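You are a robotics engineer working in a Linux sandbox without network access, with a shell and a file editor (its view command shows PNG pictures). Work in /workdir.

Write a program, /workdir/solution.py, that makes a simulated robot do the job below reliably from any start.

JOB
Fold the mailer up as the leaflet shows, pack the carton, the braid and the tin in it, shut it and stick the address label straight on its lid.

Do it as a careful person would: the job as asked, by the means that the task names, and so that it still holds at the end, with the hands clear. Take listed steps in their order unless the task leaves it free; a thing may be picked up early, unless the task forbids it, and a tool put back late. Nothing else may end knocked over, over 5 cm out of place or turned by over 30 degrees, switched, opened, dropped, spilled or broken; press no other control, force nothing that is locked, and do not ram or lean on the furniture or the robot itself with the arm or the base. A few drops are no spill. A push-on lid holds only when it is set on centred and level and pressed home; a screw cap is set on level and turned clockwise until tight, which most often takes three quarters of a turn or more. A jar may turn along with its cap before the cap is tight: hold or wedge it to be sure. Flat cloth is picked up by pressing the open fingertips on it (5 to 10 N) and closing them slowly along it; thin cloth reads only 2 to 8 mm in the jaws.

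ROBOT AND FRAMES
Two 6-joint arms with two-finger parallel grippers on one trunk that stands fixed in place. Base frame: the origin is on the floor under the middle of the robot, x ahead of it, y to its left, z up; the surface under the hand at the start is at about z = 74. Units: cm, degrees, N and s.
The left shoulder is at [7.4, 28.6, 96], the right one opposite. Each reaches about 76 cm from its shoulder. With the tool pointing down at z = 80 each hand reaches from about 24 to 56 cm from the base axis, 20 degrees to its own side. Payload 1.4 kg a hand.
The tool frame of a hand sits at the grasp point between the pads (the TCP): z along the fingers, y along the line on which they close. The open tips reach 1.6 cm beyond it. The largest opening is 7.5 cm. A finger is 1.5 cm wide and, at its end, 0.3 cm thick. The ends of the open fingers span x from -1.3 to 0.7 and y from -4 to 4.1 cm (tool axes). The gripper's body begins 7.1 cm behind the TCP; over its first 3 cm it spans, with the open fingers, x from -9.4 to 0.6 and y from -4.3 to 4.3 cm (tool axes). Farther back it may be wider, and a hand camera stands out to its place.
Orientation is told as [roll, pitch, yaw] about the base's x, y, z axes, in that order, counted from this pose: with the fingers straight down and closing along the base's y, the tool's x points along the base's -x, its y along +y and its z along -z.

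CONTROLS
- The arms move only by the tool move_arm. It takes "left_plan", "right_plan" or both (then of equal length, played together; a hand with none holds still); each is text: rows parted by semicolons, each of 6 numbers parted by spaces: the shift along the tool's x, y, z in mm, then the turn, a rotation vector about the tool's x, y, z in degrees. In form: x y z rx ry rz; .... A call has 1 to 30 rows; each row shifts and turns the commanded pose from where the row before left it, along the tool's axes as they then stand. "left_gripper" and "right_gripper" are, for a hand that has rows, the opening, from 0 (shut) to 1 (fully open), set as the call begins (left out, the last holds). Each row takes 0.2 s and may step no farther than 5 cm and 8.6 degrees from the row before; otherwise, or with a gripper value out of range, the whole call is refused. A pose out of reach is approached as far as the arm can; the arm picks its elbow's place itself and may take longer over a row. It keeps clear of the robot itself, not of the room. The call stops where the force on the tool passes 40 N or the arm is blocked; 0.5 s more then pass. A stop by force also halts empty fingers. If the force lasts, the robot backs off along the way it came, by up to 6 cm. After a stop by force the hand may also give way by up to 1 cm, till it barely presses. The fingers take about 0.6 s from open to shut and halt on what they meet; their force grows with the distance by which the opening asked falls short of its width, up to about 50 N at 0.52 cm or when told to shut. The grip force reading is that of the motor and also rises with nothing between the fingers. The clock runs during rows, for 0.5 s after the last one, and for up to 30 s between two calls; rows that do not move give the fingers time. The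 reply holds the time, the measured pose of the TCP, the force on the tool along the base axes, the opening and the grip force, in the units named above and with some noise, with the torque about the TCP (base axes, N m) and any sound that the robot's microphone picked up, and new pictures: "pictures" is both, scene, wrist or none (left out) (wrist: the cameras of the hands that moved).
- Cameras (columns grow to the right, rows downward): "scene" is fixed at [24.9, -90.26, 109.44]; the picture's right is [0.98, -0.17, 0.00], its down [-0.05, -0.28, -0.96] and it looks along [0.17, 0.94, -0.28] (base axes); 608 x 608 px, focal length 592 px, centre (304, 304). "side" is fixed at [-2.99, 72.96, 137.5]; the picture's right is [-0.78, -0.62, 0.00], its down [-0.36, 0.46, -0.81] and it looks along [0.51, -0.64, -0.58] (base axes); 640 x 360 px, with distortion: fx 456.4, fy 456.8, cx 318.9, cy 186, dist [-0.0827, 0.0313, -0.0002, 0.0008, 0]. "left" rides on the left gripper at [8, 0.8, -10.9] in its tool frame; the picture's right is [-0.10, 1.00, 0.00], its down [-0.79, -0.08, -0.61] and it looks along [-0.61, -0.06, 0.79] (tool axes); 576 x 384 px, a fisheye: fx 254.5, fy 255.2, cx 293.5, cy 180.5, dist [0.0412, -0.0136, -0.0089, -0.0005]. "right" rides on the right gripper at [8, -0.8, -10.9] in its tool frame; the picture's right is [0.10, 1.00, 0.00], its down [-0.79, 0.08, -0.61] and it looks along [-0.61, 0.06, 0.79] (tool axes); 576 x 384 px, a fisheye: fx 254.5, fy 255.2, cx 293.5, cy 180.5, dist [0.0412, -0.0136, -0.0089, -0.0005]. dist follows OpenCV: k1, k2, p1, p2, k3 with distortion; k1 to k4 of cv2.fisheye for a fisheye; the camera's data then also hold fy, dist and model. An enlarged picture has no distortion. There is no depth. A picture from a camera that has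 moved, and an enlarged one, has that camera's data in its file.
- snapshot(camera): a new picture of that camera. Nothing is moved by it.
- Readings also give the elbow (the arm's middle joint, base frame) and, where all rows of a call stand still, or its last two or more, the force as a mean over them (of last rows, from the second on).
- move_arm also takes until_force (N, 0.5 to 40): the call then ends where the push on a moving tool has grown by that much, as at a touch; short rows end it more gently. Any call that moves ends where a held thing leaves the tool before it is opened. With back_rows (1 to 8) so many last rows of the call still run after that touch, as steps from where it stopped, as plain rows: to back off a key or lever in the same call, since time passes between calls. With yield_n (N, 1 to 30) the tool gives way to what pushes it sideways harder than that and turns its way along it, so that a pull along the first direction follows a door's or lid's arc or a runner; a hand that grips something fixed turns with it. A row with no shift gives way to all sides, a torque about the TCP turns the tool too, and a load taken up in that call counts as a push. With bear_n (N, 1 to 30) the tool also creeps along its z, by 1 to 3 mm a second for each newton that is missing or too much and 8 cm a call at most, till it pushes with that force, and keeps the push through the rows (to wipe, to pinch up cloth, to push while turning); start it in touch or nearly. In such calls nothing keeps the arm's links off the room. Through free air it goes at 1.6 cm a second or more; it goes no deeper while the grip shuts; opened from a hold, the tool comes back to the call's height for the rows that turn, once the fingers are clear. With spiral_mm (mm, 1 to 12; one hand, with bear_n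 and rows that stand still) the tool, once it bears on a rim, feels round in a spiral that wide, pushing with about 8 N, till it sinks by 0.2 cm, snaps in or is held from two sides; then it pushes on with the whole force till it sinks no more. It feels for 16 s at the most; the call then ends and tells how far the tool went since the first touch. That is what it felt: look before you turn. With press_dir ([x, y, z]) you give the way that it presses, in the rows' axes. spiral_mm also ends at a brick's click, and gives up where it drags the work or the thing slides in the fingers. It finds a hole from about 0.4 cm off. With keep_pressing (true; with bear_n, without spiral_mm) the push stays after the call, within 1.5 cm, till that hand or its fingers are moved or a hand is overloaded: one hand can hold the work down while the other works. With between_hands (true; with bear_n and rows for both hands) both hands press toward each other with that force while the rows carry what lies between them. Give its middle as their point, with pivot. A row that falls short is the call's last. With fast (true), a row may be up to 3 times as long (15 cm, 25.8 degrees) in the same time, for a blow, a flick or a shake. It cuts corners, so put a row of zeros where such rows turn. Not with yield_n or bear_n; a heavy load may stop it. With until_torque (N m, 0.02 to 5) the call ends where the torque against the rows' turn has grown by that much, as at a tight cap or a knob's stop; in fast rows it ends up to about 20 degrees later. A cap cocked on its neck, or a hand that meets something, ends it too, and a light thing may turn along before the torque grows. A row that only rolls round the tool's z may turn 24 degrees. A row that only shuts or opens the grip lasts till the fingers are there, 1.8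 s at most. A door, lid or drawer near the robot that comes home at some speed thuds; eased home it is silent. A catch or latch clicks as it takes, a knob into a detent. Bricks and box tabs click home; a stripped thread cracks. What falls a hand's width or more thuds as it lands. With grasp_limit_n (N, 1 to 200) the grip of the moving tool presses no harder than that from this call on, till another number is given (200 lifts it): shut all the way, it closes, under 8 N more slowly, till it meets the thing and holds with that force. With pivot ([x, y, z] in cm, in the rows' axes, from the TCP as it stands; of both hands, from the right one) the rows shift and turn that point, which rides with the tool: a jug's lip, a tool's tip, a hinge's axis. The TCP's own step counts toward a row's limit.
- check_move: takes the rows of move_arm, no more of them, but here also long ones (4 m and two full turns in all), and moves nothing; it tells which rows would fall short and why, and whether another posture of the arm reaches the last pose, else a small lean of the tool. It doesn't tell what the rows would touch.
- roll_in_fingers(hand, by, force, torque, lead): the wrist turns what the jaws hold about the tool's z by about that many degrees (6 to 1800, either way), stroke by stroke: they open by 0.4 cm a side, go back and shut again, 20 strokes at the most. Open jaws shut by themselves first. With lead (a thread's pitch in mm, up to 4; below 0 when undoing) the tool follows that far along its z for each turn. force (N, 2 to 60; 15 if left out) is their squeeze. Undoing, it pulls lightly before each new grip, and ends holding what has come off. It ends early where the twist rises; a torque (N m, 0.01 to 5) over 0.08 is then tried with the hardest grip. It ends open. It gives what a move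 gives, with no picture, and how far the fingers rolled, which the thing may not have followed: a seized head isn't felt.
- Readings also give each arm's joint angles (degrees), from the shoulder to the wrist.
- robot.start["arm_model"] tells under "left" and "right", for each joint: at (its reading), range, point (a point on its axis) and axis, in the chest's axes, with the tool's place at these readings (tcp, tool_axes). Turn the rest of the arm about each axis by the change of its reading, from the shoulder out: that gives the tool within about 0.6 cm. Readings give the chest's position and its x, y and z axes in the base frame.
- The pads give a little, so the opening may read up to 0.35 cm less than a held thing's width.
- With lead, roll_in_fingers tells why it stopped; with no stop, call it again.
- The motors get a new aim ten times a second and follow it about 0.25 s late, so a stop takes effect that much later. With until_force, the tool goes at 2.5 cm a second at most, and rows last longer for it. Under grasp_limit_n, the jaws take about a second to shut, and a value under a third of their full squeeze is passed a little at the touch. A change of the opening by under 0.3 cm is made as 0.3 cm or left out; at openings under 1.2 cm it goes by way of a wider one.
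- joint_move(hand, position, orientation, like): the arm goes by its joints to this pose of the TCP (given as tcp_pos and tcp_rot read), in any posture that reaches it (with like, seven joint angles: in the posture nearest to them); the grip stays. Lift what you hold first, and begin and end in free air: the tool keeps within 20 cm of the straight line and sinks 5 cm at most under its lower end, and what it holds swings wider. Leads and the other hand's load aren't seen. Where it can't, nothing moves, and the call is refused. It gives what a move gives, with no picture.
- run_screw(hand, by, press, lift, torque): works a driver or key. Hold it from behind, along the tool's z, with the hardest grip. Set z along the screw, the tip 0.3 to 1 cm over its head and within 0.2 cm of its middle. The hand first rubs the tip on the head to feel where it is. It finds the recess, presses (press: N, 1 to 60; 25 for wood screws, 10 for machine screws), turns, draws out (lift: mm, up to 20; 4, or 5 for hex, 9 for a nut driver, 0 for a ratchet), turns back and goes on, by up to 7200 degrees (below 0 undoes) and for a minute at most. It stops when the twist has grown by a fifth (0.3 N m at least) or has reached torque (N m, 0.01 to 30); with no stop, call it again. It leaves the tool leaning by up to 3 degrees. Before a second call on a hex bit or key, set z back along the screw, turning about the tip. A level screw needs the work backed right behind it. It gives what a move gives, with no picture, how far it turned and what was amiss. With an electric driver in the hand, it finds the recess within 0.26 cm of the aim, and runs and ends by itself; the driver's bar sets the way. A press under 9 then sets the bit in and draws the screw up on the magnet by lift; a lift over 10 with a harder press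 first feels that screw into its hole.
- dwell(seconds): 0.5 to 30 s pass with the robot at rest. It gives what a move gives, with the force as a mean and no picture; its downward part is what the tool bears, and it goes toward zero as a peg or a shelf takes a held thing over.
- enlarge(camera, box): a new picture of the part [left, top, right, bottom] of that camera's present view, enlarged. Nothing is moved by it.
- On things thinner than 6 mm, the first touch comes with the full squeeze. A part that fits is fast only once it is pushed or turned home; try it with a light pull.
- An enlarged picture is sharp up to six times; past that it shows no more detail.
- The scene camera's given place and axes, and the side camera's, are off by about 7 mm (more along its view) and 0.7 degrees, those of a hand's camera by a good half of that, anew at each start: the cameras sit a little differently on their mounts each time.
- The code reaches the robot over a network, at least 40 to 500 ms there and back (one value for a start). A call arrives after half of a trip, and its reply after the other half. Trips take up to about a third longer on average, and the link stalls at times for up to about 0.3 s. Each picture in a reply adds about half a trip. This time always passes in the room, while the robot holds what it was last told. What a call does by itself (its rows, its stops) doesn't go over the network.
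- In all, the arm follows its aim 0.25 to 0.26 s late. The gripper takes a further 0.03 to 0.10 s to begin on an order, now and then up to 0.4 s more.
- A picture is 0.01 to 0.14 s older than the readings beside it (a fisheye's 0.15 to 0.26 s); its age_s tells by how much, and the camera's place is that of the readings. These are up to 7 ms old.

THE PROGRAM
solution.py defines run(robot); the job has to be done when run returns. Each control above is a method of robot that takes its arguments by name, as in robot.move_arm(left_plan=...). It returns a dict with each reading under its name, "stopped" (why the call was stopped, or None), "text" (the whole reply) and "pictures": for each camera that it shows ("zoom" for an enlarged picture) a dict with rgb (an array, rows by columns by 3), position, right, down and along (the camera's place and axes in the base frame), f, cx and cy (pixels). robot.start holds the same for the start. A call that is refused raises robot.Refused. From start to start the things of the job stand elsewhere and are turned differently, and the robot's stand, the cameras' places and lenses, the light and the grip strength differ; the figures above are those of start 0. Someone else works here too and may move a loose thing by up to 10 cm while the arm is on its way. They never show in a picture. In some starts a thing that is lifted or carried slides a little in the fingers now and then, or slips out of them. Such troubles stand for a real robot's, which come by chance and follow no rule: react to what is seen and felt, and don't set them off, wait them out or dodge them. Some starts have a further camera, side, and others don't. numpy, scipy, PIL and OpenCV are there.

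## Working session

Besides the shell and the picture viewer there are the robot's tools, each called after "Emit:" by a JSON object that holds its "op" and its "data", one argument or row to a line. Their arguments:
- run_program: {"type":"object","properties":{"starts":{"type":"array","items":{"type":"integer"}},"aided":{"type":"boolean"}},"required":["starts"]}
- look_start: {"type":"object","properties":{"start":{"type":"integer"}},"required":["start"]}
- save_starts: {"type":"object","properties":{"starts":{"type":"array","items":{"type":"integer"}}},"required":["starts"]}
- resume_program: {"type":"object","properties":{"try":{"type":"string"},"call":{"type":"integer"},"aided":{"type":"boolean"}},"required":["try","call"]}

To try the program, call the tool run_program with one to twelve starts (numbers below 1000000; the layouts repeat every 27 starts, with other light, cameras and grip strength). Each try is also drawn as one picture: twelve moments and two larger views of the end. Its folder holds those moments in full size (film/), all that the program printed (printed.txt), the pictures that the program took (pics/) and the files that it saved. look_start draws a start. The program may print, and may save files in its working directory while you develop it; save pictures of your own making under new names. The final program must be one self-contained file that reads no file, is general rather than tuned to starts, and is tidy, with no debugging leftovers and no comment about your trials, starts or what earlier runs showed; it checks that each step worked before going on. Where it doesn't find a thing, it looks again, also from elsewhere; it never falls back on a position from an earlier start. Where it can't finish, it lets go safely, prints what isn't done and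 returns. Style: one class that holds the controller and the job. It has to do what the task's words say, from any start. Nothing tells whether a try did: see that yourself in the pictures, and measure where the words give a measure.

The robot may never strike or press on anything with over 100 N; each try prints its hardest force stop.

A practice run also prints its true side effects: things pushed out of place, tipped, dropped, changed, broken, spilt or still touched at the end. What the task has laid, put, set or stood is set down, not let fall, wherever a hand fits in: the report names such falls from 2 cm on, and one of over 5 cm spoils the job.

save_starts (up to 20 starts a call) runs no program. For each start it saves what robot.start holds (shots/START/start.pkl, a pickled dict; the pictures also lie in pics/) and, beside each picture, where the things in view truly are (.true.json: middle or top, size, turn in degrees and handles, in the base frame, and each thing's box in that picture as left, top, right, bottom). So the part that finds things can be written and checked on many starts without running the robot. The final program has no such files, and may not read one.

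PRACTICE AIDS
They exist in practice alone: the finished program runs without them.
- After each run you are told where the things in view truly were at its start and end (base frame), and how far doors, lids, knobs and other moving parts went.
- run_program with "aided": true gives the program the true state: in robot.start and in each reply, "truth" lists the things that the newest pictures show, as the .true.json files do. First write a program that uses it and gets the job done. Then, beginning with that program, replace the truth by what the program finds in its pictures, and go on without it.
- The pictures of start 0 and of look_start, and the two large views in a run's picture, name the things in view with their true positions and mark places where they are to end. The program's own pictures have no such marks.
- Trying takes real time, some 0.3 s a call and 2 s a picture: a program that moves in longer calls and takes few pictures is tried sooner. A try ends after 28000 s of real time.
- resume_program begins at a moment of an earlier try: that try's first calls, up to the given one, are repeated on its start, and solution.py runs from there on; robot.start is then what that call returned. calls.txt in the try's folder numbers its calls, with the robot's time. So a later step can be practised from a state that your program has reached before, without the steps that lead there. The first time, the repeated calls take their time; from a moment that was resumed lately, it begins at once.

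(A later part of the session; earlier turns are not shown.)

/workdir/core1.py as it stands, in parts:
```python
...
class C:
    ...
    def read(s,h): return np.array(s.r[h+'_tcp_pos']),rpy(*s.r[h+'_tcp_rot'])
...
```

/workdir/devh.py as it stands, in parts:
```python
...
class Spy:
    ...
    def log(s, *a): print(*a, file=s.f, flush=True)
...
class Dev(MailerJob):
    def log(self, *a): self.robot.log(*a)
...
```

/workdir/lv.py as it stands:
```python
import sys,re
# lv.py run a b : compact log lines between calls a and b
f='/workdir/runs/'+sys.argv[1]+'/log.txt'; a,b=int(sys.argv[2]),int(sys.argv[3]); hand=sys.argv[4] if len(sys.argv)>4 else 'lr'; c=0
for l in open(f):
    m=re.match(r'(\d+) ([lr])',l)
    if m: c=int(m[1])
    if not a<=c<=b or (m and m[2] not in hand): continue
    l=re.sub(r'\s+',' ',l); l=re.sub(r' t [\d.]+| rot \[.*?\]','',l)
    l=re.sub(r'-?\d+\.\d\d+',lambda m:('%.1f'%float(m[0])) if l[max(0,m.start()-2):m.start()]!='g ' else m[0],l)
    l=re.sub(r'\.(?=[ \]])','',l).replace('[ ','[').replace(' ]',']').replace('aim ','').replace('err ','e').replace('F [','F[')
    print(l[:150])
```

```bash
cd /workdir; cat src/4_pack.py src/5_lid.py src/6_label.py src/7_job.py src/9_tail.py
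```

```text
    # ------------------------------------------------------------ packing

    def roomy_place(self, outline, poses, enough):
        """The place near the present one that keeps an outline clear and leaves enough leeway in the poses, and its cost."""
        places = np.stack(np.meshgrid(np.arange(36, 47, 1.5), np.arange(-14, 13, 2), np.arange(-112, -83, 4)), -1).reshape(-1, 3)
        places = np.r_[[self.place], places]
        costs = 2 * self.crowding(places, outline) + np.abs(places - self.place) @ [.03, .03, .015] + .3
        costs[0] -= .3
        best, poses = (np.inf, None), list(poses)
        for k in np.argsort(costs):
            lack = 0
            for n, (hand, target) in enumerate(poses):
                if costs[k] + lack >= best[0]:
                    poses.insert(0, poses.pop(max(0, n - 1)))
                    break
                lack = max(lack, enough - self.leeway(hand, [target], places[k]))
            best = min(best, (costs[k] + lack, k), key=lambda choice: choice[0])
        return places[best[1]], best[0]

    def set_box_aside(self):
        """Slides the finished box to where both hands have room to pack and shut it, and lets go of it."""
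        self.angles.update(back=89.5, front=89, lid=0)
        room = [u + 1j * v for u in range(-13, 18, 2) for v in range(-6, 7, 2)]
        self.go('left', self.aside('left'), grip=OPENING)
        self.shift_box(self.roomy_place(room, self.hard_poses(), 4)[0])
        self.go('left', self.aside('left', 27, -5))
        self.let_go('right', self.aside('right'))
        self.holding = None
        self.look(HANDS, ['lid'])

    def sight_good(self, name, near=False):
        """Where, and how high, the right camera sees one of the goods outside the box, if it does."""
        view = self.view('right')
        mailer = cv2.dilate(cover(view, mailer_rims(self.place, self.angles)), np.ones((15, 15)))
        place, floor, share = find_good(view, good_evidence(view, name) * (1 - mailer), name, TRAY, near)
        self.log('== good', name, place, round(floor, 2), round(share, 2))
        return place if share > .12 else None, floor

    def search_good(self, name):
        """Looks over the tray and round it until one of the goods is seen; gives its place."""
        middle, shoulder = (self.tray.min(0) + self.tray.max(0)) / 2, self.arms['right']['points'][0, :2]
        beside = self.to_base(pose((19, -3, 0), np.eye(3)))[0][:2]
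        for spot in [*(middle + [(-5, 0), (-14, 2), (6, 3), (7, -9), (-8, -10)]), beside]:
            out, reach = unit(spot - shoulder), np.linalg.norm(spot - shoulder)
            place = np.r_[shoulder + out * np.clip(reach, 28, 48), np.degrees(np.arctan2(*out[::-1])) - 90]

            def at(pitch):
                return pose(19 * Z, across('right', 0, pitch))

            pitch = self.least_pitch('right', lambda p: [at(p)], np.arange(np.clip(2 * (reach - 28), -25, 0), 46, 5), place)
            self.drive({'right': self.swing('right', at(pitch), place)}, {'right': OPENING}, step=4)
            place = self.sight_good(name)[0]
            if place is not None:
                return place
        return None

    @staticmethod
    def on_good(u, v, z):
        """The pose that holds one of the goods with its underside's middle at a point."""
        return pose((u, v - .2, z + .7), across('right', 0, 34))

    def holds_good(self, name):
        return abs(self.gap('right') - GOODS[name][0][0]) < .7

    def pick_good(self, name, place):
        """Closes in on one of the goods, looking again on the way, and lifts it; tells whether that worked."""
        def ease(place):
            turn = self.aim['right'][1].T @ self.to_base(self.on_good(0, 0, 0), place)[1]
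            return min(6, self.leeway('right', [self.on_good(0, 0, z) for z in (0, 4)], place)) - .01 * np.linalg.norm(spin_of(turn))

        def at(up):
            tcp, axes, _ = self.on_good(0, 0, floor + up)
            return self.hover('right', tcp + TIP * axes[:, 2], axes, place)

        floor = TRAY
        for look, up in enumerate((7, 3.2, 3.2, 3.2, 3.2)):
            place = max((place + turn * Z for turn in range(0, 360, 20 if name == 'tin' else 180)), key=ease)
            self.drive({'right': self.swing('right', at(up), place)}, {'right': GOODS[name][0][0] + 1.8})
            seen, floor = self.sight_good(name, near=True)
            if seen is None:
                return False
            change = np.r_[seen[:2] - place[:2], 0 if name == 'tin' else (seen[2] - place[2] + 90) % 180 - 90]
            place = place + change
            if look and (np.abs(change) < [1, 1, 10]).all():
                break
        else:
            return False
        self.go('right', at(2), at(0), place=place, step=.7, hold=1)
        self.go('right', at(0), place=place, grip=0, hold=9, grasp_limit_n=7)
        if not self.holds_good(name):
            self.go('right', at(0), at(0), at(0), at(7), place=place, grip=OPENING)
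            return False
        self.carrying = name
        self.go('right', at(1), at(2), at(4), at(9), place=place, step=2)
        return True

    def set_good_down(self, name, u, floor):
        """Carries one of the goods over the side wall and sets it down toward the back, clear of the tuck."""
        self.drive({'right': self.swing('right', self.on_good(22, 0, 10))})
        self.look()
        if not self.holds_good(name):
            raise Trouble(f'the {name} slipped out of the fingers')
        self.go('right', self.on_good(13, -1, 10), self.on_good(u, -1, 9.5), self.on_good(u, .1, 8.5))
        self.go('right', self.on_good(u, .1, floor + 6), self.on_good(u, .1, floor + 2), step=1.2)
        self.go('right', self.on_good(u, .9, floor + .9), self.on_good(u, .9, floor + .1), step=.5, hold=1)
        self.carrying = None
        self.go('right', *[self.on_good(u, .9, floor + .1)] * 3, self.on_good(u, .7, floor + 2), self.on_good(u, .1, 8),
                self.on_good(u + 3, -1, 10), self.aside('right', 10, -7, 13), grip=GOODS[name][0][0] + .8, step=2)

    def lies_in_box(self, name, floor):
        """Looks into the box from above; tells whether one of the goods lies there."""
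        looking = [self.hover('right', point, along('right')) for point in ((10, -7, 13), (0, -2, 13))]
        self.drive({'right': self.swing('right', self.aside('right', 10, -7, 13))})
        self.go('right', *looking, grip=OPENING)
        view, (origin, axes) = self.view('right'), frame_of(self.place)
        corners = origin + np.c_[rectangle(np.array([17, 10])), [floor + THICK] * 4] @ axes.T
        inside = cv2.fillPoly(np.zeros(view['light'].shape, np.uint8), [np.int32(project(view, corners))], 1) > 0
        place, _, share = find_good(view, np.where(inside, good_evidence(view, name, inside), -1), name, floor)
        self.log('== inside', name, (place[:2] - origin[:2]) @ axes[:2, :2], place[2] - self.place[2], round(share, 2))
        self.go('right', looking[0], self.aside('right', 15, -6))
        return share > .25

    def pack_good(self, name, u, floor):
        """Takes one of the goods from the tray and sets it down in the box."""
        for _ in range(6):
            try:
                place = None if self.carrying else self.search_good(name)
                if place is not None and not self.pick_good(name, place):
                    continue
                if self.carrying:
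                    self.set_good_down(name, u, floor)
            except Trouble:
                self.log('== trouble')
                self.carrying = self.carrying if self.holds_good(name) else None
                self.drive({'right': [lifted(self.aim['right'], Z * max(0, TABLE + 12 - self.aim['right'][0][2]))]})
            if not self.carrying and self.lies_in_box(name, floor):
                return
        raise Trouble(f'the {name} could not be packed')

    def pack(self):
        self.pack_good('carton', -2.8, CARD)
        self.pack_good('braid', 3.1, CARD)
        self.pack_good('tin', -2.8, CARD + THICK)

    # ------------------------------------------------------------ shutting the lid

    def on_lid(self, point, axes, part=(0, 0, TIP), push=(0, 0, 0), **angles):
        """A pose that rides on the lid: the point as on the flat blank, the axes as for the upright lid."""
        turn, shift = panel_frames({**self.angles, **angles})['lid']
        return pose(shift + turn @ point, turn @ spin(-90 * U) @ axes, part, push)

    def pinch_lid(self, hand, out=0, up=0, push=(0, 0, 0), **angles):
        """The pose in which the jaws straddle the lid's side, over its wing."""
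        return self.on_lid((SIDE[hand] * (5.5 + out), LID + 6.2 + up, 0), along(hand, 68), push=push, **angles)

    def by_wing(self, hand, angle, out=0, up=0, gap=5.5):
        """The pose with the front fingertip on a wing that stands at this angle."""
        g = SIDE[hand]
        return self.on_lid((g * (WING + 3.8 * cos(angle) + out), LID + 5.8 + up, 3.8 * sin(angle)), along(hand, 68),
                           (0, g * gap / 2, TIP))

    def poke(self, name, u, v, force=0, off=0, **angles):
        """The pose with the right hand's shut fingertips on the outside of the lid or the tuck."""
        turn, shift = panel_frames({**self.angles, **angles})[name]
        return pose(shift + turn @ (u, v, -CARD / 2 - off), along('right', 35, 15), tip_for(35), force * turn[:, 2])

    def on_tuck(self, angle, lid=44, force=6, off=0):
        return self.poke('tuck', -3, TUCK + 4.8, force, off, lid=lid, tuck=angle)

    def on_top(self, lid, force=0, off=0):
        return self.poke('lid', 1, TUCK - 1.5, force, off, lid=lid)

    def hard_poses(self):
        """The poses that are hardest to reach in packing the box and shutting it, each with its hand."""
        left = [self.pinch_lid('left', out, lid=lid) for out, lid in ((0, 0), (0, 60), (5, 60))]
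        right = [self.on_tuck(0, off=3), self.on_tuck(70), self.on_tuck(125, 60), self.on_good(3, 0, 2), self.on_good(-3, 0, 9)]
        return ([(hand, self.by_wing(hand, -25, 0, up)) for hand in HANDS for up in (0, 4.3)]
                + [('left', target) for target in left] + [('right', target) for target in right])

    def take_by_lid(self):
        """The left hand comes down over the lid's side and pinches it."""
        self.go('left', lifted(self.pinch_lid('left', 4.5, 4.5), -7 * V), self.pinch_lid('left', 4, 4.5), grip=5)
        self.go('left', self.pinch_lid('left', 2, 1.5), self.pinch_lid('left', .6), step=2)
        self.go('left', self.pinch_lid('left', .6), grip=0, hold=4, grasp_limit_n=200)
        if self.gap('left') < .08:
            raise Trouble('the lid was missed')
        self.go('left', self.pinch_lid('left', .6, 0, -4 * Z))

    def crease_wing(self, hand):
        """Sweeps a wing inward and pinches it flat on the lid."""
        for _ in range(3):
            self.go(hand, self.by_wing(hand, -25, 0, 4.3), self.by_wing(hand, -25), grip=5.5, step=2)
            self.go(hand, *[self.by_wing(hand, a) for a in range(-25, 136, 16)], step=1)
            self.go(hand, self.pinch_lid(hand), grip=0, hold=4, step=.5, grasp_limit_n=200)
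            self.peek(hand)
            if self.gap(hand) > .37:
                return
            self.go(hand, *[self.pinch_lid(hand)] * 3, self.pinch_lid(hand, 2, 1.5), self.pinch_lid(hand, 4, 4.5), grip=5.5)
        raise Trouble(f'the {hand} wing would not fold')

    def crease_wings(self):
        """Creases both wings so that they spring back about square to the lid; the left hand keeps hold of it."""
        self.look(HANDS, ['lid'])
        self.take_by_lid()
        self.go('right', lifted(self.by_wing('right', 0, 0, 4.5), -7 * V), grip=5.5)
        self.crease_wing('right')
        self.go('left', self.pinch_lid('left', .6))
        self.go('left', *[self.pinch_lid('left', .6)] * 3, self.pinch_lid('left', 2, 1.5), self.pinch_lid('left', 4.5, 4.5), grip=4)
        self.crease_wing('left')
        self.go('right', self.pinch_lid('right'), *[self.by_wing('right', a) for a in range(135, 74, -15)],
                self.by_wing('right', 75, 3), grip=5.5, step=1.5)
        self.angles.update({'left wing': 172, 'right wing': 102})

    def fold_tuck(self):
        """Brings the lid part way down and folds the tuck in behind the front wall; the left hand still holds the lid."""
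        def holder(lid, against=(0, 0, 0)):
            return self.to_base(self.pinch_lid('left', 0, 0, -4 * Z - .8 * np.minimum(against, (0, 9, 0)), lid=lid), place)

        place, lid = self.place, 0
        for _ in range(4):
            self.drive({'left': [holder(a) for a in np.linspace(lid, 44, 7)],
                        'right': [self.to_base(lifted(self.on_tuck(0, force=0), (17, 0, 3)))]}, {'right': 0}, step=1.5)
            self.go('right', self.on_tuck(0, force=0, off=3), self.on_tuck(0, force=0, off=.5), step=2)
            for stage, step in (([(a, 44) for a in np.linspace(10, 125, 12)], 1), ([(125, a) for a in (48, 52, 56, 60)], .7)):
                self.drive({'right': [self.to_base(self.on_tuck(*state)) for state in stage],
                            'left': [holder(state[1], self.on_tuck(*state)[2][:3]) for state in stage]}, step=step, hold=1)
            away = [self.on_tuck(112, 60, 0, 1), lifted(self.on_tuck(100, 60, 0, 1), 6 * Z),
                    self.hover('right', (5, -6, 16), along('right', 20, 10))]
            self.drive({'right': [self.to_base(target) for target in away], 'left': [holder(60)]})
            self.zoom((0, 0, 8))
            propped, self.angles['lid'] = self.where('left')[0][2] - self.aim['left'][0][2] > .2, 60
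            if self.measure(['right'], 'tuck', [0, 20, 40, 60, 110]) > 85 and not propped:
                return
            lid = 60
        raise Trouble('the tuck would not go in')

    def shut_lid(self):
        """The right hand takes the lid over from the left one and presses it home."""
        self.go('right', self.on_top(60, 0, 2))
        self.go('right', self.on_top(60), self.on_top(62, 3), step=.7)
        pinch = lifted(self.to_mailer(self.aim['left']), 0)
        self.go('left', pinch, pinch, lifted(pinch, -5 * U), grip=2.2, step=1)
        self.go('left', lifted(pinch, (-6, 0, 5)), self.hover('left', (-15, -3, 16), along('left', 25)))
        self.angles.update({'tuck': 88, 'left wing': 100, 'right wing': 100})
        for force in (20, 25, 30):
            self.go('right', *[self.on_top(a, 3) for a in range(66, 85, 6)], step=.5)
            self.press('right', lambda up, push: self.on_top(91, push, up), force)
            self.go('right', self.on_top(90), self.on_top(70, 0, 1), self.on_top(50, 0, 3), lifted(self.on_top(50, 0, 3), (5, 0, 3)))
            self.go('right', self.hover('right', (12, -3, 16), along('right', 15)), grip=OPENING)
            self.angles['lid'] = 91
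            lid = likeliest(self.look(), self.place, self.angles, 'lid', range(55, 92, 4))
            self.log('== lid', lid)
            if lid > 80:
                return
            self.go('right', lifted(self.on_top(50, 0, 3), (5, 0, 3)), self.on_top(50, 0, 1), grip=0)
        raise Trouble('the lid would not stay shut')

    # ------------------------------------------------------------ the label

    def spot_label(self):
        """Looks at the feeder until the label is seen from straight in front of it; gives its place."""
        place, sure = np.r_[self.feeder.mean(0) - (4, 0), -90], False
        for up in (9, 5, 5, 12, 5, 5):
            def at(pitch):
                return pose((0, -3.2, FEEDER + up), across('left', 0, pitch))

            pitch = self.least_pitch('left', lambda p: [at(p)], range(0, 46, 5), place)
            self.drive({'left': self.swing('left', at(pitch), place)}, {'left': OPENING}, step=4)
            seen, share = find_label(self.view('left'), place, FEEDER)
            self.log('== label', seen, share)
            if share > .45:
                if sure and (np.abs(seen - place) < [1.5, 1.5, 6]).all():
                    return seen
                place = seen
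            sure = share > .45
        raise Trouble('the label was not found')

    @staticmethod
    def picking(turn, tilt, side):
        """Poses in the label's frame: before its free end, round it, pinching it, and peeling it off."""
        axes, low = edgewise(turn, tilt, side), np.array([0, -2.4, FEEDER + .1])
        back, tip = -unit(axes[:, 2] * [1, 1, 0]), np.array([0, -1.45 - 1.5 * cos(tilt), FEEDER + 1.5 * sin(tilt)])
        return [pose(point, axes) for point in (low + 4 * back + 5 * Z, low + 3.5 * back, low, tip, tip + 2 * Z, tip + 8 * Z)]

    @staticmethod
    def laying(turn, side, v=0):
        """Poses that set the label's far end on the lid, lower the rest and then back out from under it."""
        return [pose(np.add((LABEL_AT, v, HEIGHT + CARD / 2), point), edgewise(turn, 40, side))
                for point in ((0, -.6, 7.5), (0, -.6, 5.1), (0, -1.8, 3.3), (0, -2.3, 1.1), (0, -5.2, 1.3), (-6, -5.5, 7))]

    def plan_label(self, label):
        """The way of holding the label and the place for the box that leave the left arm most room."""
        room, plans = [u + 1j * v for u in range(-14, 15, 2) for v in range(-6, 7, 2)], []
        for side, turn in ((-1, 0), (-1, 8), (-1, -15), (1, 0), (1, -15), (1, -30)):
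            leeway, tilt = max((min(2.5, self.leeway('left', self.picking(turn, tilt, side)[1::2], label)), tilt) for tilt in (45, 38, 30))
            plans.append((2.5 - leeway + abs(turn) / 50 + side / 2, turn, tilt, side))
        best = np.inf,
        for cost, turn, tilt, side in sorted(plans):
            if cost < best[0]:
                poses = [self.laying(turn + askew, side)[k] for askew, k in ((5, 0), (-5, 0), (0, 4), (0, 5))]
                place, more = self.roomy_place(room, [('left', target) for target in poses], 2.5)
                best = min(best, (cost + more, turn, tilt, side, place), key=lambda plan: plan[0])
        self.log('== plan', best)
        return best[1:]

    def turn_box(self, goal):
        """Slides the shut box to a place between a fingertip of each hand."""
        def at(hand, out, up=0, force=0):
            return leaning(hand, pitches[hand], out, up, force)

        def leaning(hand, pitch, out=0, up=0, force=0):
            g = SIDE[hand]
            return pose((g * (OUTER + .35 + out), 0, 3 + up), across(hand, 25, pitch), push=-g * force * U)

        pitches = {hand: max(self.least_pitch(hand, lambda p: [leaning(hand, p), leaning(hand, p, 4, 8)], range(10, 51, 5), place)
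                             for place in (self.place, goal)) for hand in HANDS}
        self.move({hand: [at(hand, 4, 8), at(hand, 3, 3), at(hand, 1)] for hand in HANDS}, {hand: 0 for hand in HANDS})
        self.move({hand: [at(hand, 0), at(hand, 0, 0, 6)] for hand in HANDS}, step=.4, hold=1)
        self.drive({hand: [self.to_base(at(hand, 0, 0, 6), place) for place in np.linspace(self.place, goal, 5)]
                    for hand in HANDS}, step=1, hold=1)
        self.place = goal
        self.move({hand: [at(hand, 0), at(hand, 1.5), at(hand, 3, 3), at(hand, 4, 8), self.aside(hand)]
                   for hand in HANDS})

    def pick_label(self, label, turn, tilt, side):
        """Pinches the label's free end and peels it off the feeder."""
        above, before, around, pinch, *peeling = self.picking(turn, tilt, side)
        self.drive({'left': self.swing('left', above, label)}, {'left': 3})
        self.go('left', before, place=label, step=2)
        self.go('left', around, place=label, step=.7, hold=1)
        self.go('left', pinch, place=label, grip=0, hold=5, step=.4, grasp_limit_n=20)
        self.go('left', peeling[0], place=label, step=.5)
        self.go('left', peeling[1], place=label, step=1)

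    def dab(self, u, v, up=0, force=0):
        """The pose with the right hand's shut fingertips on the label."""
        return pose((u, v, HEIGHT + CARD / 2 + up), along('right', 40, -12), tip_for(30), -force * Z)

    def lay_label(self, turn, side):
        """Lays the held label on the lid from its far end on, and smooths it down; tells whether it was in the hand."""
        above = self.laying(turn, side)[0]
        self.go('right', self.hover('right', (12.5, 5.5, 15), along('right', 15)), grip=OPENING)
        self.drive({'left': self.swing('left', lifted(above, (-14, -2, 2))) + [self.to_base(above)]}, hold=1)
        tcp, tool, _ = self.where('left')
        (out, askew), share = find_held_label(self.view('right'), tcp + TIP * tool[:, 2], frame_of(self.place)[1] @ spin(-47 * U))
        self.log('== held', np.array([out, askew, share]))
        if share < .4:
            return False
        ways = (self.laying(turn - part * askew, side, -.7 * part * out) for part in (1, .7, .4) if share > .7)
        above, *lowering, out, away = next((way for way in ways if self.reaches('left', way)), self.laying(turn, side))
        beside = pose((13, 3, 12), along('right', 40))
        self.move({'left': [above], 'right': [beside]}, {'right': 0}, hold=1)
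        self.go('left', *lowering, step=.5)
        self.go('right', self.dab(LABEL_AT, 2.8, 3), self.dab(LABEL_AT, 2.8, 1))
        top, _ = self.press('right', lambda up, push: self.dab(LABEL_AT, 2.8, up, push), 9)
        self.go('left', lowering[-1], grip=1, hold=3)
        self.go('left', out, step=.4)
        self.go('right', self.dab(LABEL_AT, 2.8, top), self.dab(LABEL_AT, 2.8, top + 2), beside)
        self.go('left', away, step=2)
        self.drive({'left': self.swing('left', self.aside('left', 23))})
        self.go('right', self.dab(LABEL_AT, 2.8, top + 3))
        way = []
        for k, v in enumerate(np.linspace(3.6, -3.6, 10)):
            u = LABEL_AT + 1.5 * (-1) ** k
            way += [self.dab(u, v, top + up, push) for up, push in ((.8, 0), (0, 0), (0, 6), (0, 6), (0, 6), (0, 0), (.8, 0))]
        self.go('right', *way, step=.8)
        return True

    def stick_label(self):
        """Takes the label from the feeder and sticks it on the lid."""
        for _ in range(3):
            self.move({hand: [self.aside(hand)] for hand in HANDS}, {hand: OPENING for hand in HANDS})
            label = self.spot_label()
            turn, tilt, side, goal = self.plan_label(label)
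            if np.abs(goal - self.place).max() > .1:
                self.drive({'left': self.swing('left', self.aside('left'))})
                self.turn_box(goal)
                label = self.spot_label()
            self.pick_label(label, turn, tilt, side)
            self.look(['right'])
            if self.lay_label(turn, side):
                break
        else:
            raise Trouble('the label could not be picked up')
        self.go('right', self.dab(LABEL_AT, 0, 6), self.hover('right', (-3, -1, 15), along('right')), grip=OPENING)
        place, share = find_label(self.view('right'), self.place, HEIGHT + CARD / 2, 12)
        self.log('== stuck', place, share)
        self.go('right', self.hover('right', (14, -3, 17), along('right')))
        if share < .5 or abs(place[2] - self.place[2]) > 8:
            raise Trouble('the label is not seen straight on the lid')

    # ------------------------------------------------------------ the job

    def fold(self):
        """Folds the flat blank into an open box with both side walls locked."""
        self.crease_back_ear('right')
        self.crease_back_ear('left')
        self.stand_front_wall()
        self.crease_front_ear('left')
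        self.crease_front_ear('right')
        self.raise_back_wall()
        self.roll_side('right')
        self.lock_side('right')
        self.change_hands()
        self.roll_side('left')
        self.lock_side('left')

    def withdraw(self):
        """Puts down what is carried, opens both hands and lifts them clear."""
        for hand in HANDS:
            try:
                here = lifted(self.aim[hand], 0)
                if self.carrying and hand == 'right':
                    self.drive({hand: [lifted(here, Z * (TABLE + 2 - here[0][2]))]}, step=1, until_force=8)
            except Trouble:
                pass
            try:
                here, self.carrying = self.where(hand), None
                self.drive({hand: [here] * 3 + [lifted(here, Z * max(0, TABLE + 16 - here[0][2]))]},
                           {hand: min(OPENING, self.gap(hand) + 1.5)}, step=2)
            except Trouble as trouble:
                print(f'The {hand} hand is not clear: {trouble}.')

    def run(self):
        steps = [('fold the mailer', (self.look_around, self.square_up, self.fold)),
                 ('pack the carton, the braid and the tin', (self.set_box_aside, self.pack)),
                 ('shut the lid', (self.crease_wings, self.fold_tuck, self.shut_lid)),
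                 ('stick the label on', (self.stick_label,))]
        for k, (_, parts) in enumerate(steps):
            try:
                for part in parts:
                    part()
            except (Trouble, self.robot.Refused) as trouble:
                print(f'Stopped because {trouble}. Not done:', '; '.join(name for name, _ in steps[k:]) + '.')
                self.withdraw()
                return
        print('The mailer is folded, packed, shut and labelled.')


def run(robot):
    MailerJob(robot).run()
```

```bash
cd /workdir; python3 lv.py 092_start582 70 87; cat stages1.txt; cat b.sh; cat final.sh
```

```text
71 r [18 -3 14] e[-0.2 0.0 -0.1] F[-0 3 0] g 0.0 40.0 
72 r [18 -9 14] e[-0.0 -0.1 0.0] F[-2 2 1] g 0.0 40.4 
73 l [1.5 0 1.3] e[-0.0 0.1 0.1] F[-1 -1 2] g 0.0 40.2 
74 l [1.5 0 -0.1] e[0.1 -0.1 0.4] F[-2 -3 6] g 0.0 40.2 
75 l [1.5 0 0.0] e[-0.1 -0.2 -0.1] F[-3 1 22] g 0.0 39.7 
== press l 21 up -0.3 felt 22 in 2 
76 r [2.4 -10.7 9.7] e[0.1 0.2 0.1] F[1 0 3] g 4.48 0.0 
77 r [2.4 -10.7 1.9] e[0.0 0.2 0.2] F[-0 -0 2] g 4.48 0.0 
78 r [2.4 -10.7 0.7] e[0.2 -0.2 -0.1] F[5 -3 28] g 4.46 0.0 
79 r [2.4 -10.2 0.7] e[0.5 0.4 0.2] F[6 -19 19] g 4.59 6.9 
79 l [1.5 0 0.0] e[-0.1 -1.1 -0.5] F[-4 8 24] g 0.0 40.2 
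80 r [2.4 -9.3 4.3] e[0.4 0.3 -0.1] F[-5 -10 -1] g 4.59 6.9 
80 l [1.5 0 0.0] e[-0.1 -1.1 -0.5] F[-6 10 24] g 0.0 40.1 
81 r [2.4 -11.2 3.1] e[-0.1 0.1 0.1] F[-0 0 3] g 4.48 0.0 
81 l [1.5 0 0.0] e[-0.1 -0.3 -0.1] F[-4 -0 21] g 0.0 40.4 
82 l [1.5 0 3.0] e[0.1 -0.1 -0.2] F[2 2 -4] g 0.0 40.5 
83 l [-4 2.5 1.3] e[0.1 -0.1 0.2] F[-1 -4 2] g 0.0 39.5 
84 l [-4 2.5 -0.1] e[0.1 -0.1 0.3] F[-0 -0 6] g 0.0 40.0 
85 l [-4 2.5 0.0] e[0.0 -0.2 -0.1] F[-0 3 22] g 0.0 40.5 
== press l 21 up -0.3 felt 22 in 2 
86 r [5.4 1.6 4.9] e[-0.1 -12.5 -3.2] F[0 0 4] g 4.48 0.1 stopped in row 8 (right hand): the force on the tool passed 
86 l [-4 2.5 0.0] e[0.3 -0.2 0.2] F[-1 -2 4] g 0.0 39.8 stopped in row 8 (right hand): the force on the tool passed 
ERR Blocked('a move was cut short: stopped in row 8 (right hand): the force on the tool passed its limit at 40 N (the readings are from after the stop
 T 87 fw=7.3 lbe=91.1 rbe=91.0 [[38.7, 3.5, 74.1], -92.0, 0] 
== end at call 87 real 224 
look_around; square_up; crease_back_ear('right'); crease_back_ear('left'); stand_front_wall; crease_front_ear('left'); crease_front_ear('right'); raise_back_wall; roll_side('right'); lock_side('right'); change_hands; roll_side('left'); lock_side('left'); set_box_aside; pack; crease_wings; fold_tuck; shut_lid; stick_label
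#!/bin/bash
# ./b.sh "stage; stage(args)"  -> dev solution.py
cd /workdir; cat src/[0-8]_*.py devh.py exp.py > solution.py
python3 - "$1" >> solution.py <<'P'
import sys
print('def run(robot): stages(robot,%r)'%[('job.'+s.strip() if '(' in s else s.strip()) for s in sys.argv[1].split(';')])
P
python3 -c "import solution"
#!/bin/bash
# builds the self-contained program (no dev calls) -> solution.py
cd /workdir; cat src/[0-9]_*.py | grep -vE '^\s*self\.(peek|zoom|zoomb|zoomh|log)\(.*\)$' > solution.py
python3 -c "import solution"; grep -nE 'self\.(peek|zoom|log)' solution.py; python3 -m pyflakes solution.py 2>/dev/null; wc -l solution.py
```

```bash
cd /workdir; ls -d runs/* tries/* 2>/dev/null | tail -20; ls; cat lv.py; cat devh.py | head -150
```

```text
runs/089_start394
runs/089_start422
runs/089_start450
runs/089_start478
runs/089_start507
runs/090_start541
runs/090_start542
runs/090_start546
runs/090_start547
runs/090_start555
runs/090_start564
runs/090_start565
runs/090_start566
runs/091_start450
runs/092_start578
runs/092_start581
runs/092_start582
runs/092_start585
runs/092_start586
runs/092_start589
b.sh
blank0.py
bx.sh
cal7.pkl
core0.py
core1.py
devh.py
dv.py
ed.py
exp.py
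final.sh
fing.py
fit0.py
fit1.py
fit2.py
fit3.py
geo.py
head7.py
kv.py
lg.sh
lk.sh
lr.sh
lstat.py
lv.py
lx.sh
mk.sh
mm.py
mock.py
ov.py
pics
pm.py
runs
shots
show.py
sm.py
sm2.sh
solution.py
src
src_073
src_090
st1.py
st2.py
st3.py
stages.txt
stages0.txt
stages1.txt
start0
t.py
t1.py
t2.py
t3.py
t4.py
t5.py
t6.py
t7.py
tools_list.py
tv.py
v
zs.sh
import sys,re
# lv.py run a b : compact log lines between calls a and b
f='/workdir/runs/'+sys.argv[1]+'/log.txt'; a,b=int(sys.argv[2]),int(sys.argv[3]); hand=sys.argv[4] if len(sys.argv)>4 else 'lr'; c=0
for l in open(f):
    m=re.match(r'(\d+) ([lr])',l)
    if m: c=int(m[1])
    if not a<=c<=b or (m and m[2] not in hand): continue
    l=re.sub(r'\s+',' ',l); l=re.sub(r' t [\d.]+| rot \[.*?\]','',l)
    l=re.sub(r'-?\d+\.\d\d+',lambda m:('%.1f'%float(m[0])) if l[max(0,m.start()-2):m.start()]!='g ' else m[0],l)
    l=re.sub(r'\.(?=[ \]])','',l).replace('[ ','[').replace(' ]',']').replace('aim ','').replace('err ','e').replace('F [','F[')
    print(l[:150])


# ======== dev harness
import pickle, glob, time, traceback
np.set_printoptions(precision=2, suppress=True, linewidth=200)
class Spy:
    def __init__(s, robot): s.r = robot; s.calls = 0; s.start = robot.start; s.Refused = robot.Refused; s.f = open('log.txt', 'w'); s.truth = {}
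    def log(s, *a): print(*a, file=s.f, flush=True)
    def __getattr__(s, k):
        def call(**kw):
            r = getattr(s.r, k)(**kw); s.calls += 1; s.last = r
            if k in ('snapshot', 'enlarge', 'dwell') and (r.get('heard') or 'click' in r.get('text', '')): s.log('   HEARD in', k, s.calls, r.get('heard'), r.get('text')[:200])
            if k in ('snapshot', 'enlarge') and r.get('truth'):
                T = {t['name']: t for t in r['truth']}; s.truth.update(T)
                s.log('   T', s.calls, ' '.join(''.join(w[0] for w in k[7:].replace('wing', 'Wing').split()) + '=%.1f' % t['now'] for k, t in sorted(T.items()) if abs(t.get('now', 0)) > .5), [T['mailer'][k] for k in ('centre', 'yaw', 'tilt')] if 'mailer' in T else '')
            return r
        return call
class Dev(MailerJob):
    def log(self, *a): self.robot.log(*a)
    def drive(self, ways, *a, **k):
        try: super().drive(ways, *a, **k)
        finally:
            for h in ways:
                p, R, _ = self.to_mailer(self.where(h)); pa, Ra, _ = self.to_mailer(ways[h][-1]); r = self.reply
                self.log(self.robot.calls, h[0], 't', r['t'], 'aim', pa + 1.6 * Ra[:, 2], 'err', p - pa, 'rot', np.round(spin_of(R @ Ra.T), 1), 'F', np.round(np.array(r[h + '_force']) @ frame_of(self.place)[1]), 'g', r[h + '_finger_gap'], r[h + '_grasp_force'], (r['stopped'] or '')[:60], r.get('heard', ''),
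                         *[l[:400] + str(r[h + '_joint angles']) for l in r['text'].split('\n') if 'short' in l])
    def calibrate(self, s):
        e, p, m = super().calibrate(s); self.log('== cal', len(s[-1]['views']), round(m, 2), e['left'], e['right'], p); return e, p, m
    def view(self, hand):
        v = super().view(hand); self.keep(v); return v
    def keep(self, v):
        self.robot.kept = self.robot.__dict__.get('kept', []) + [dict({k: x for k, x in v.items() if k not in ('light', 'brown', 'rgb')}, rgb=self.robot.last['pictures'][v['hand']]['rgb'], place=self.place.copy(), angles=dict(self.angles), truth=self.robot.last.get('truth'), call=self.robot.calls)]
    def locate(self, views, creases=(), *a, **k):
        sh = super().locate(views, creases, *a, **k); self.log('== loc 0', self.place, {n: round(float(self.angles[n])) for n in creases}); return sh
    def press(self, hand, at, f, *a):
        c = self.robot.calls; up = super().press(hand, at, f, *a); self.log('== press', hand[0], f, 'up %.2f felt %.0f in %d' % (up[0], self.reply[hand + '_force'][2], self.robot.calls - c)); return up
    def free_place(self, o, *a):
        g = super().free_place(o, *a); self.log('== goal', g, self.crowding(g[None], o)); return g
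    def zoom(self, pt=(0, 0, 5), half=16, cam='scene'):
        c = self.scene; o, B = frame_of(self.place); q = np.array([c['right'], c['down'], c['along']]) @ (o + B @ pt - c['position'])
        x, y = q[:2] / q[2] * c['f'] + [c['cx'], c['cy']]; w = half * c['f'] / q[2]; x = np.clip(x, w, 608 - w); y = np.clip(y, w, 608 - w)
        self.robot.enlarge(camera=cam, box=[int(x - w), int(y - w), int(x + w), int(y + w)])
    def peek(self, hand='left'): self.robot.snapshot(camera=hand)
def stages(robot, names):
    t0 = time.time(); spy = Spy(robot); k0 = 0
    if robot.start['t'] > .5:
        files = sorted(glob.glob('/workdir/runs/*/ck_*.pkl'))[::-1]
        key = '_%.1f_%.0f.pkl' % (robot.start['t'], 0)
        cand = [(abs(float(f.split('_')[-2]) - robot.start['t']), i, f) for i, f in enumerate(files)]
        for _, _, f in sorted(cand):
            d = pickle.load(open(f, 'rb'))
            if np.allclose(d['pos'], robot.start['left_tcp_pos'] + robot.start['right_tcp_pos'], atol=.3): break
        job = Dev.__new__(Dev); job.__dict__.update(MailerJob(spy).__dict__ if 'arm_model' in robot.start else {'carrying': None}); job.__dict__.update(d['state']); job.robot, job.reply = spy, robot.start; spy.calls, k0 = d['calls'], d['k']
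    else:
        job = Dev(spy); job.scene = {k: v for k, v in robot.start['pictures']['scene'].items() if k != 'rgb'}
    try:
        for k, name in enumerate(names):
            if k < k0: continue
            spy.log('==', name, 'from call', spy.calls, 'real %.0f' % (time.time() - t0))
            exec(name if '(' in name else 'job.' + name + '()', dict(globals(), job=job))
            job.reply = spy.dwell(seconds=.5)
            state = {k: v for k, v in job.__dict__.items() if k not in ('robot', 'reply')}
            pickle.dump(dict(pos=job.reply['left_tcp_pos'] + job.reply['right_tcp_pos'], state=state, calls=spy.calls, k=k + 1), open('ck_%d_%.1f_0.pkl' % (k, job.reply['t']), 'wb'))
    except Exception as e:
        spy.log('ERR', repr(e), *[f'{f.name}:{f.lineno}' for f in traceback.extract_tb(e.__traceback__)[2:]]); job.zoom(half=22)
    spy.log('== end at call', spy.calls, 'real %.0f' % (time.time() - t0)); pickle.dump(spy.__dict__.get('kept', []), open('kept.pkl', 'wb'))
def zoomh(job, hand, pt, half=4):
    v = job.corrected(job.raw_view(hand)); o, B = frame_of(job.place); P = o + B @ np.array(pt, float)
    x, y = project(v, P[None])[0]; w = half * v['f'] / np.linalg.norm(P - v['position']); x = np.clip(x, w, 576 - w); y = np.clip(y, w, 384 - w)
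    job.robot.enlarge(camera=hand, box=[int(x - w), int(y - w), int(x + w), int(y + w)])
Dev.zoomh = zoomh
```

```bash
cd /workdir; sed -n '/== stand_front/,/== crease_front/p' runs/092_start582/log.txt | cut -c1-330 | tail -8; for r in 092_start585 092_start581 090_start541 090_start546; do echo $r; sed -n '/== stand_front/,/== crease_front/p' runs/$r/log.txt | grep -E '^[0-9]+ r|fw=' | cut -c1-170 | sed -n 5,11p; done; sed -n 84,90p runs/092_start582/calls.txt | cut -c1-1500; ls runs/092_start582 runs/092_start582/film runs/092_start582/pics | tail -40
```

```text
84 l t 136.7 aim [-4.    2.5  -0.15] err [ 0.11 -0.07  0.3 ] rot [-0.2 -0.3  0.2] F [-0. -0.  6.] g 0.0 40.0  
85 l t 138.3 aim [-4.    2.5   0.02] err [ 0.03 -0.23 -0.13] rot [-0.5 -0.6  0.2] F [-0.  3. 22.] g 0.0 40.5  
== press l 21 up -0.28 felt 22 in 2
86 r t 140.5 aim [5.39 1.56 4.94] err [ -0.09 -12.48  -3.16] rot [-11.9   0.1  -0.3] F [0. 0. 4.] g 4.48 0.1 stopped in row 8 (right hand): the force on the tool passed  
86 l t 140.5 aim [-4.    2.5   0.02] err [ 0.28 -0.21  0.2 ] rot [-0.6 -1.5  0.3] F [-1. -2.  4.] g 0.0 39.8 stopped in row 8 (right hand): the force on the tool passed  
ERR Blocked('a move was cut short: stopped in row 8 (right hand): the force on the tool passed its limit at 40 N (the readings are from after the stop); the commanded pose is now the measured one') stand_front_wall:1155 work:823 move:771 drive:1836 drive:745
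   T 87 fw=7.3 lbe=91.1 rbe=91.0 [[38.7, 3.5, 74.1], -92.0, 0]
== end at call 87 real 224
092_start585
90 r t 163.4 aim [  2.39 -10.68   0.66] err [ 0.36 -0.06 -0.33] rot [ 0.  -0.4  0.1] F [ 5. -1. 27.] g 4.49 0.1  
91 r t 165.6 aim [  2.39 -10.23   0.66] err [0.14 0.43 0.14] rot [-0.2 -0.  -1.1] F [  4. -20.  18.] g 4.64 7.4  
92 r t 167.6 aim [ 2.39 -9.26  4.29] err [ 0.12  0.26 -0.15] rot [-0.5  0.3 -1.5] F [ -2. -17.  -1.] g 4.65 7.6  
93 r t 169.8 aim [  2.39 -11.24   3.11] err [-0.04  0.1   0.06] rot [0.1 0.2 0.3] F [-1.  1.  2.] g 4.52 0.1  
98 r t 183.2 aim [5.39 1.56 4.94] err [0.03 0.26 0.14] rot [ 0.6  0.6 -0.6] F [ 1. -6. 15.] g 4.5 0.0  
   T 100 fw=149.4 lbe=97.8 lfe=-37.4 rbe=92.9 rfe=-37.4 [[38.2, 9.4, 74.1], -90.0, 0]
101 r t 208.0 aim [ 5.39 -8.59 12.73] err [ 0.01 -0.05 -0.11] rot [0.7 0.  0.3] F [-0. -1. -2.] g 4.52 0.0  
092_start581
78 r t 137.4 aim [  2.39 -10.68   0.66] err [ 0.25 -0.05 -0.25] rot [ 0.2 -0.4  0.2] F [ 2. -5. 22.] g 4.53 0.0  
79 r t 139.5 aim [  2.39 -10.23   0.66] err [ 0.45  0.68 -0.  ] rot [ 1.2 -1.5 -1.1] F [ -1. -17.   7.] g 4.67 6.6  
80 r t 141.4 aim [ 2.39 -9.26  4.29] err [0.51 0.67 0.04] rot [ 1.  -1.6 -1.3] F [ -1. -12.   1.] g 4.67 6.2  
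81 r t 143.5 aim [  2.39 -11.24   3.11] err [0.03 0.1  0.04] rot [-0.  -0.   0.2] F [-0. -1.  1.] g 4.53 0.1  
86 r t 156.2 aim [5.39 1.56 4.94] err [0.3  0.18 0.12] rot [ 0.2 -0.3 -1.1] F [ 3. -6. 14.] g 4.53 0.0  
   T 88 fw=148.6 lbe=92.1 lfe=-33.9 rbe=91.5 rfe=-33.9 [[38.1, 0.8, 74.1], -90.0, 0]
89 r t 180.6 aim [ 5.39 -8.59 12.73] err [ 0.    0.1  -0.18] rot [ 0.4  0.1 -0.1] F [ 3. -3. -0.] g 4.53 0.0  
090_start541
86 r t 143.8 aim [  2.39 -10.68   0.66] err [ 0.45  0.09 -0.48] rot [ 0.2 -0.9 -0.2] F [ 2. -3. 20.] g 4.42 0.0  
87 r t 145.9 aim [  2.39 -10.23   0.66] err [ 0.7   1.07 -0.18] rot [ 1.7 -1.9 -1.2] F [  0. -16.   1.] g 4.54 6.4  
88 r t 147.8 aim [ 2.39 -9.26  4.29] err [0.75 1.04 0.12] rot [ 1.7 -2.  -1.8] F [  0. -12.  -1.] g 4.54 5.4  
89 r t 149.9 aim [  2.39 -11.24   3.11] err [-0.14  0.14 -0.19] rot [-0.   0.   0.3] F [1. 2. 3.] g 4.43 0.2  
94 r t 162.8 aim [5.39 1.56 4.94] err [0.15 0.67 0.28] rot [ 1.1 -0.2 -1. ] F [ 3. -6. 11.] g 4.42 0.0  
   T 96 fw=146.1 lbe=91.7 lfe=-26.5 rbe=91.4 rfe=-26.5 [[39.2, -0.7, 74.1], -91.0, 0]
97 r t 187.1 aim [ 5.39 -8.59 12.73] err [-0.06  0.27 -0.05] rot [ 0.5 -0.2 -0. ] F [ 1. -3. -2.] g 4.43 0.0  
090_start546
71 r t 109.5 aim [  2.39 -10.68   0.66] err [ 0.15 -0.1  -0.08] rot [ 0.2 -0.3 -0.1] F [ 3. -1. 26.] g 4.51 0.1  
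72 r t 111.6 aim [  2.39 -10.23   0.66] err [0.17 0.47 0.17] rot [ 0.2 -0.8 -1.2] F [  0. -17.  10.] g 4.67 6.7  
73 r t 113.4 aim [ 2.39 -9.26  4.29] err [0.25 0.35 0.06] rot [-0.1 -0.8 -1.6] F [ -3. -13.   0.] g 4.67 6.5  
74 r t 115.4 aim [  2.39 -11.24   3.11] err [-0.08  0.02  0.18] rot [-0.1  0.1  0.3] F [-0.  0.  2.] g 4.53 0.0  
79 r t 127.6 aim [5.39 1.56 4.94] err [0.17 0.26 0.2 ] rot [ 0.6 -0.1 -0.7] F [ 2. -5. 14.] g 4.53 0.1  
   T 81 fw=147.3 lbe=90.6 lfe=-27.9 rbe=90.3 rfe=-27.9 [[38.3, 3.9, 74.1], -90.0, 0]
82 r t 151.6 aim [ 5.39 -8.59 12.73] err [-0.02  0.01 -0.13] rot [ 0.5 -0.3  0.2] F [-1. -0. -3.] g 4.53 0.1  
84 136.7 s move_arm
85 138.3 s move_arm
86 140.5 s move_arm
87 140.6 s enlarge
011_right.json
011_right.png
021_left.json
021_left.png
022_right.json
022_right.png
030_left.json
030_left.png
031_right.json
031_right.png
034_left.json
034_left.png
035_right.json
035_right.png
037_left.json
037_left.png
038_right.json
038_right.png
041_left.json
041_left.png
042_right.json
042_right.png
044_left.json
044_left.png
045_right.json
045_right.png
061_right.json
061_right.png
064_left.json
064_left.png
065_right.json
065_right.png
081_left.json
081_left.png
084_left.json
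084_left.png
085_right.json
085_right.png
107_zoom.json
107_zoom.png
```

```bash
cd /workdir; cat bx.sh; cat exp.py | head -30; cat ed.py; for r in 092_start578 092_start589; do echo $r; sed -n '/== stand_front/,$p' runs/$r/log.txt | grep -E '^[0-9]+ r|fw=' | cut -c1-230 | sed -n 5,11p; done; cat runs/092_start582/printed.txt | head; grep -n "" runs/092_start582/calls.txt | sed -n 1,3p
```

```text
#!/bin/bash
# ./bx.sh N "xfun(job,..); ..." : first N stages then experiments
cd /workdir; ./b.sh "$(cut -d';' -f1-$1 stages1.txt); $2"; sed -i 's/job\.x/x/g' solution.py
def sub(p,a,b):
    p='/workdir/src/'+p; s=open(p).read(); assert s.count(a)==1,(p,s.count(a),a); open(p,'w').write(s.replace(a,b))
def between(p,a,b,new):
    p='/workdir/src/'+p; s=open(p).read(); i=s.index(a); j=s.index(b,i) if b else len(s); open(p,'w').write(s[:i]+new+s[j:])
092_start578
85 r t 139.4 aim [  2.39 -10.68   0.66] err [ 0.5  -0.35 -0.2 ] rot [-1.   0.1 -0.3] F [ 6. -2. 32.] g 4.51 0.1  
86 r t 141.4 aim [  2.39 -10.23   0.66] err [0.32 0.15 0.28] rot [-0.9 -0.8 -1.3] F [  4. -19.  18.] g 4.67 6.8  
87 r t 143.3 aim [ 2.39 -9.26  4.29] err [ 0.28 -0.02 -0.1 ] rot [-1.3 -1.  -1.7] F [  0. -17.  -2.] g 4.67 7.3  
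88 r t 145.4 aim [  2.39 -11.24   3.11] err [-0.07  0.04  0.17] rot [ 0.1 -0.   0.3] F [-0.  0.  3.] g 4.54 0.0  
93 r t 153.9 aim [5.39 1.56 4.94] err [  0.02 -12.41  -3.33] rot [-13.8   0.4  -0. ] F [ 4. -1. 11.] g 4.53 0.1 stopped in row 9 (right hand): the force on the tool passed  
   T 94 fw=7.2 lbe=91.4 rbe=91.8 [[38.2, -0.8, 74.1], -93.0, 0]
092_start589
78 r t 125.2 aim [  2.39 -10.68   0.66] err [ 0.3  -0.17 -0.11] rot [-0.2 -0.3 -0.2] F [ 5. -1. 28.] g 4.49 0.1  
79 r t 127.2 aim [  2.39 -10.23   0.66] err [0.15 0.37 0.3 ] rot [-1.  -0.1 -1.4] F [  5. -16.  18.] g 4.62 6.6  
80 r t 129.1 aim [ 2.39 -9.26  4.29] err [0.2  0.23 0.08] rot [-1.2 -0.5 -1.4] F [ -1. -17.   1.] g 4.62 6.6  
81 r t 131.1 aim [  2.39 -11.24   3.11] err [-0.05  0.24  0.03] rot [0.1 0.3 0.3] F [0. 1. 1.] g 4.52 0.1  
86 r t 139.1 aim [5.39 1.56 4.94] err [ -0.12 -12.61  -3.32] rot [-12.4   0.5  -0.3] F [ 3. -1. 12.] g 4.52 0.0 stopped in row 8 (right hand): the force on the tool passed  
   T 87 fw=8.4 lbe=91.0 rbe=91.0 [[38.8, -5.4, 74.1], -88.0, 0]
1:1 2.4 s move_arm
2:2 3.7 s move_arm
3:3 3.8 s snapshot
```

View /workdir/runs/092_start582/pics/107_zoom.png

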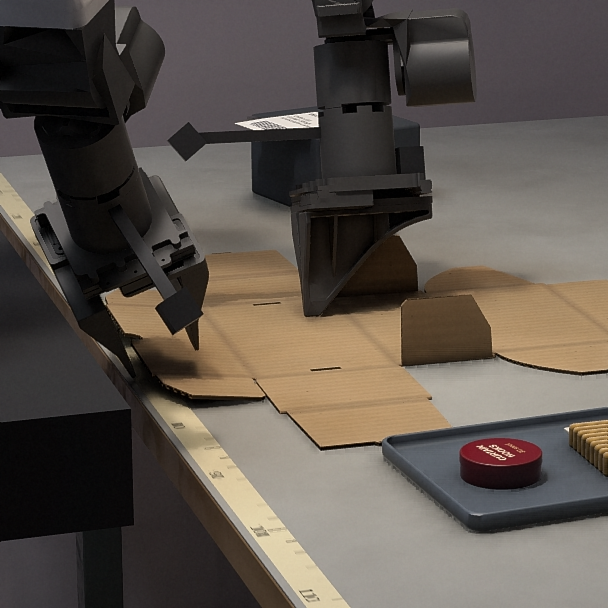

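```bash
cd /workdir; for r in runs/090_* runs/092_*; do echo -n "$r: "; grep -E '^== press' $r/log.txt | awk '{printf "%s%s:%s ", $3,$4,$6}'; echo; done; for r in runs/090_* runs/092_*; do echo -n "$r: "; python3 - $r <<'P'
import sys,re
L=open(sys.argv[1]+'/log.txt').read().split('== crease_front')[0].split('== crease_back_ear')[1:]
o=[]
for l in ''.join(L).split('\n'):
    m=re.match(r'(\d+) (\w) t \S+ aim \[(.*?)\] err \[(.*?)\].*F \[(.*?)\] g (\S+)',l)
    if m and float(m[6])>4 and float(m[3].split()[2])<.8 and float(m[5].split()[2])>8 and abs(float(m[5].split()[0]))+abs(float(m[5].split()[1]))<13: o.append('%s ez%s F%s'%(m[2],m[4].split()[2],m[5].split()[2]))
print(o)
P
done
```

```text
runs/090_start541: l21:-0.37 r21:-0.31 l21:-0.02 l21:-0.20 r18:0.55 r22:-0.29 l18:0.84 l22:0.19 r20:-0.26 r9:-0.55 
runs/090_start542: l21:-0.38 r21:-0.48 l21:-0.22 l21:-0.27 r18:0.19 r22:-0.57 l18:0.79 l22:-0.01 r20:-0.60 r9:-0.49 
runs/090_start546: l21:-0.39 r21:-0.48 l21:-0.22 l21:-0.34 r18:0.54 r22:-0.20 l18:0.65 l22:-0.04 r20:-0.41 r9:-0.55 
runs/090_start547: l21:-0.42 r21:-0.39 l21:-0.33 l21:-0.45 r18:0.74 r22:-0.10 l18:0.50 l22:-0.31 r20:-0.50 r9:-0.50 
runs/090_start555: l21:-0.38 r21:-0.45 l21:-0.34 l21:-0.46 r18:0.58 r22:-0.11 r18:0.53 r22:-0.10 r18:0.52 r22:-0.12 r18:0.53 r22:-0.12 l18:0.68 l22:-0.19 r20:-0.32 r9:-0.55 
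runs/090_start564: l21:-0.29 r21:-0.34 l21:0.01 l21:-0.10 r18:0.57 r22:-0.18 l18:0.65 l22:-0.18 r20:-0.47 r9:-0.57 
runs/090_start565: l21:-0.37 r21:-0.39 l21:-0.32 l21:-0.39 l21:-0.18 l21:-0.36 r18:0.59 r22:-0.15 l18:0.47 l22:0.10 r20:-0.33 r9:-0.62 
runs/090_start566: l21:-0.46 r21:-0.36 l21:-0.33 l21:-0.47 r18:0.39 r22:-0.32 l18:0.55 l22:-0.06 r20:-0.47 r9:-0.54 
runs/092_start578: l21:-0.39 r21:-0.33 l21:-0.21 l21:-0.41 
runs/092_start581: l21:-0.36 r21:-0.45 l21:-0.21 l21:-0.29 r18:0.65 r22:-0.14 l18:0.80 l22:-0.15 r20:-0.41 r9:-0.47 
runs/092_start582: l21:-0.33 r21:-0.33 l21:-0.27 l21:-0.28 
runs/092_start585: l21:-0.33 r21:-0.08 r21:-0.17 l21:-0.23 l21:-0.35 r18:0.87 r22:-0.17 l18:0.75 l22:-0.06 r20:-0.47 r9:-0.50 
runs/092_start586: l21:-0.32 r21:-0.35 l21:-0.27 l21:-0.25 r18:0.80 r22:0.14 r18:0.78 r22:-0.07 l18:0.78 l22:-0.00 l18:0.49 l22:-0.23 r20:-0.36 r9:-0.36 
runs/092_start589: l21:-0.45 r21:-0.35 l21:-0.30 l21:-0.40 
runs/090_start541: []
runs/090_start542: []
runs/090_start546: []
runs/090_start547: []
runs/090_start555: []
runs/090_start564: []
runs/090_start565: []
runs/090_start566: []
runs/092_start578: []
runs/092_start581: []
runs/092_start582: []
runs/092_start585: []
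runs/092_start586: []
runs/092_start589: []
```

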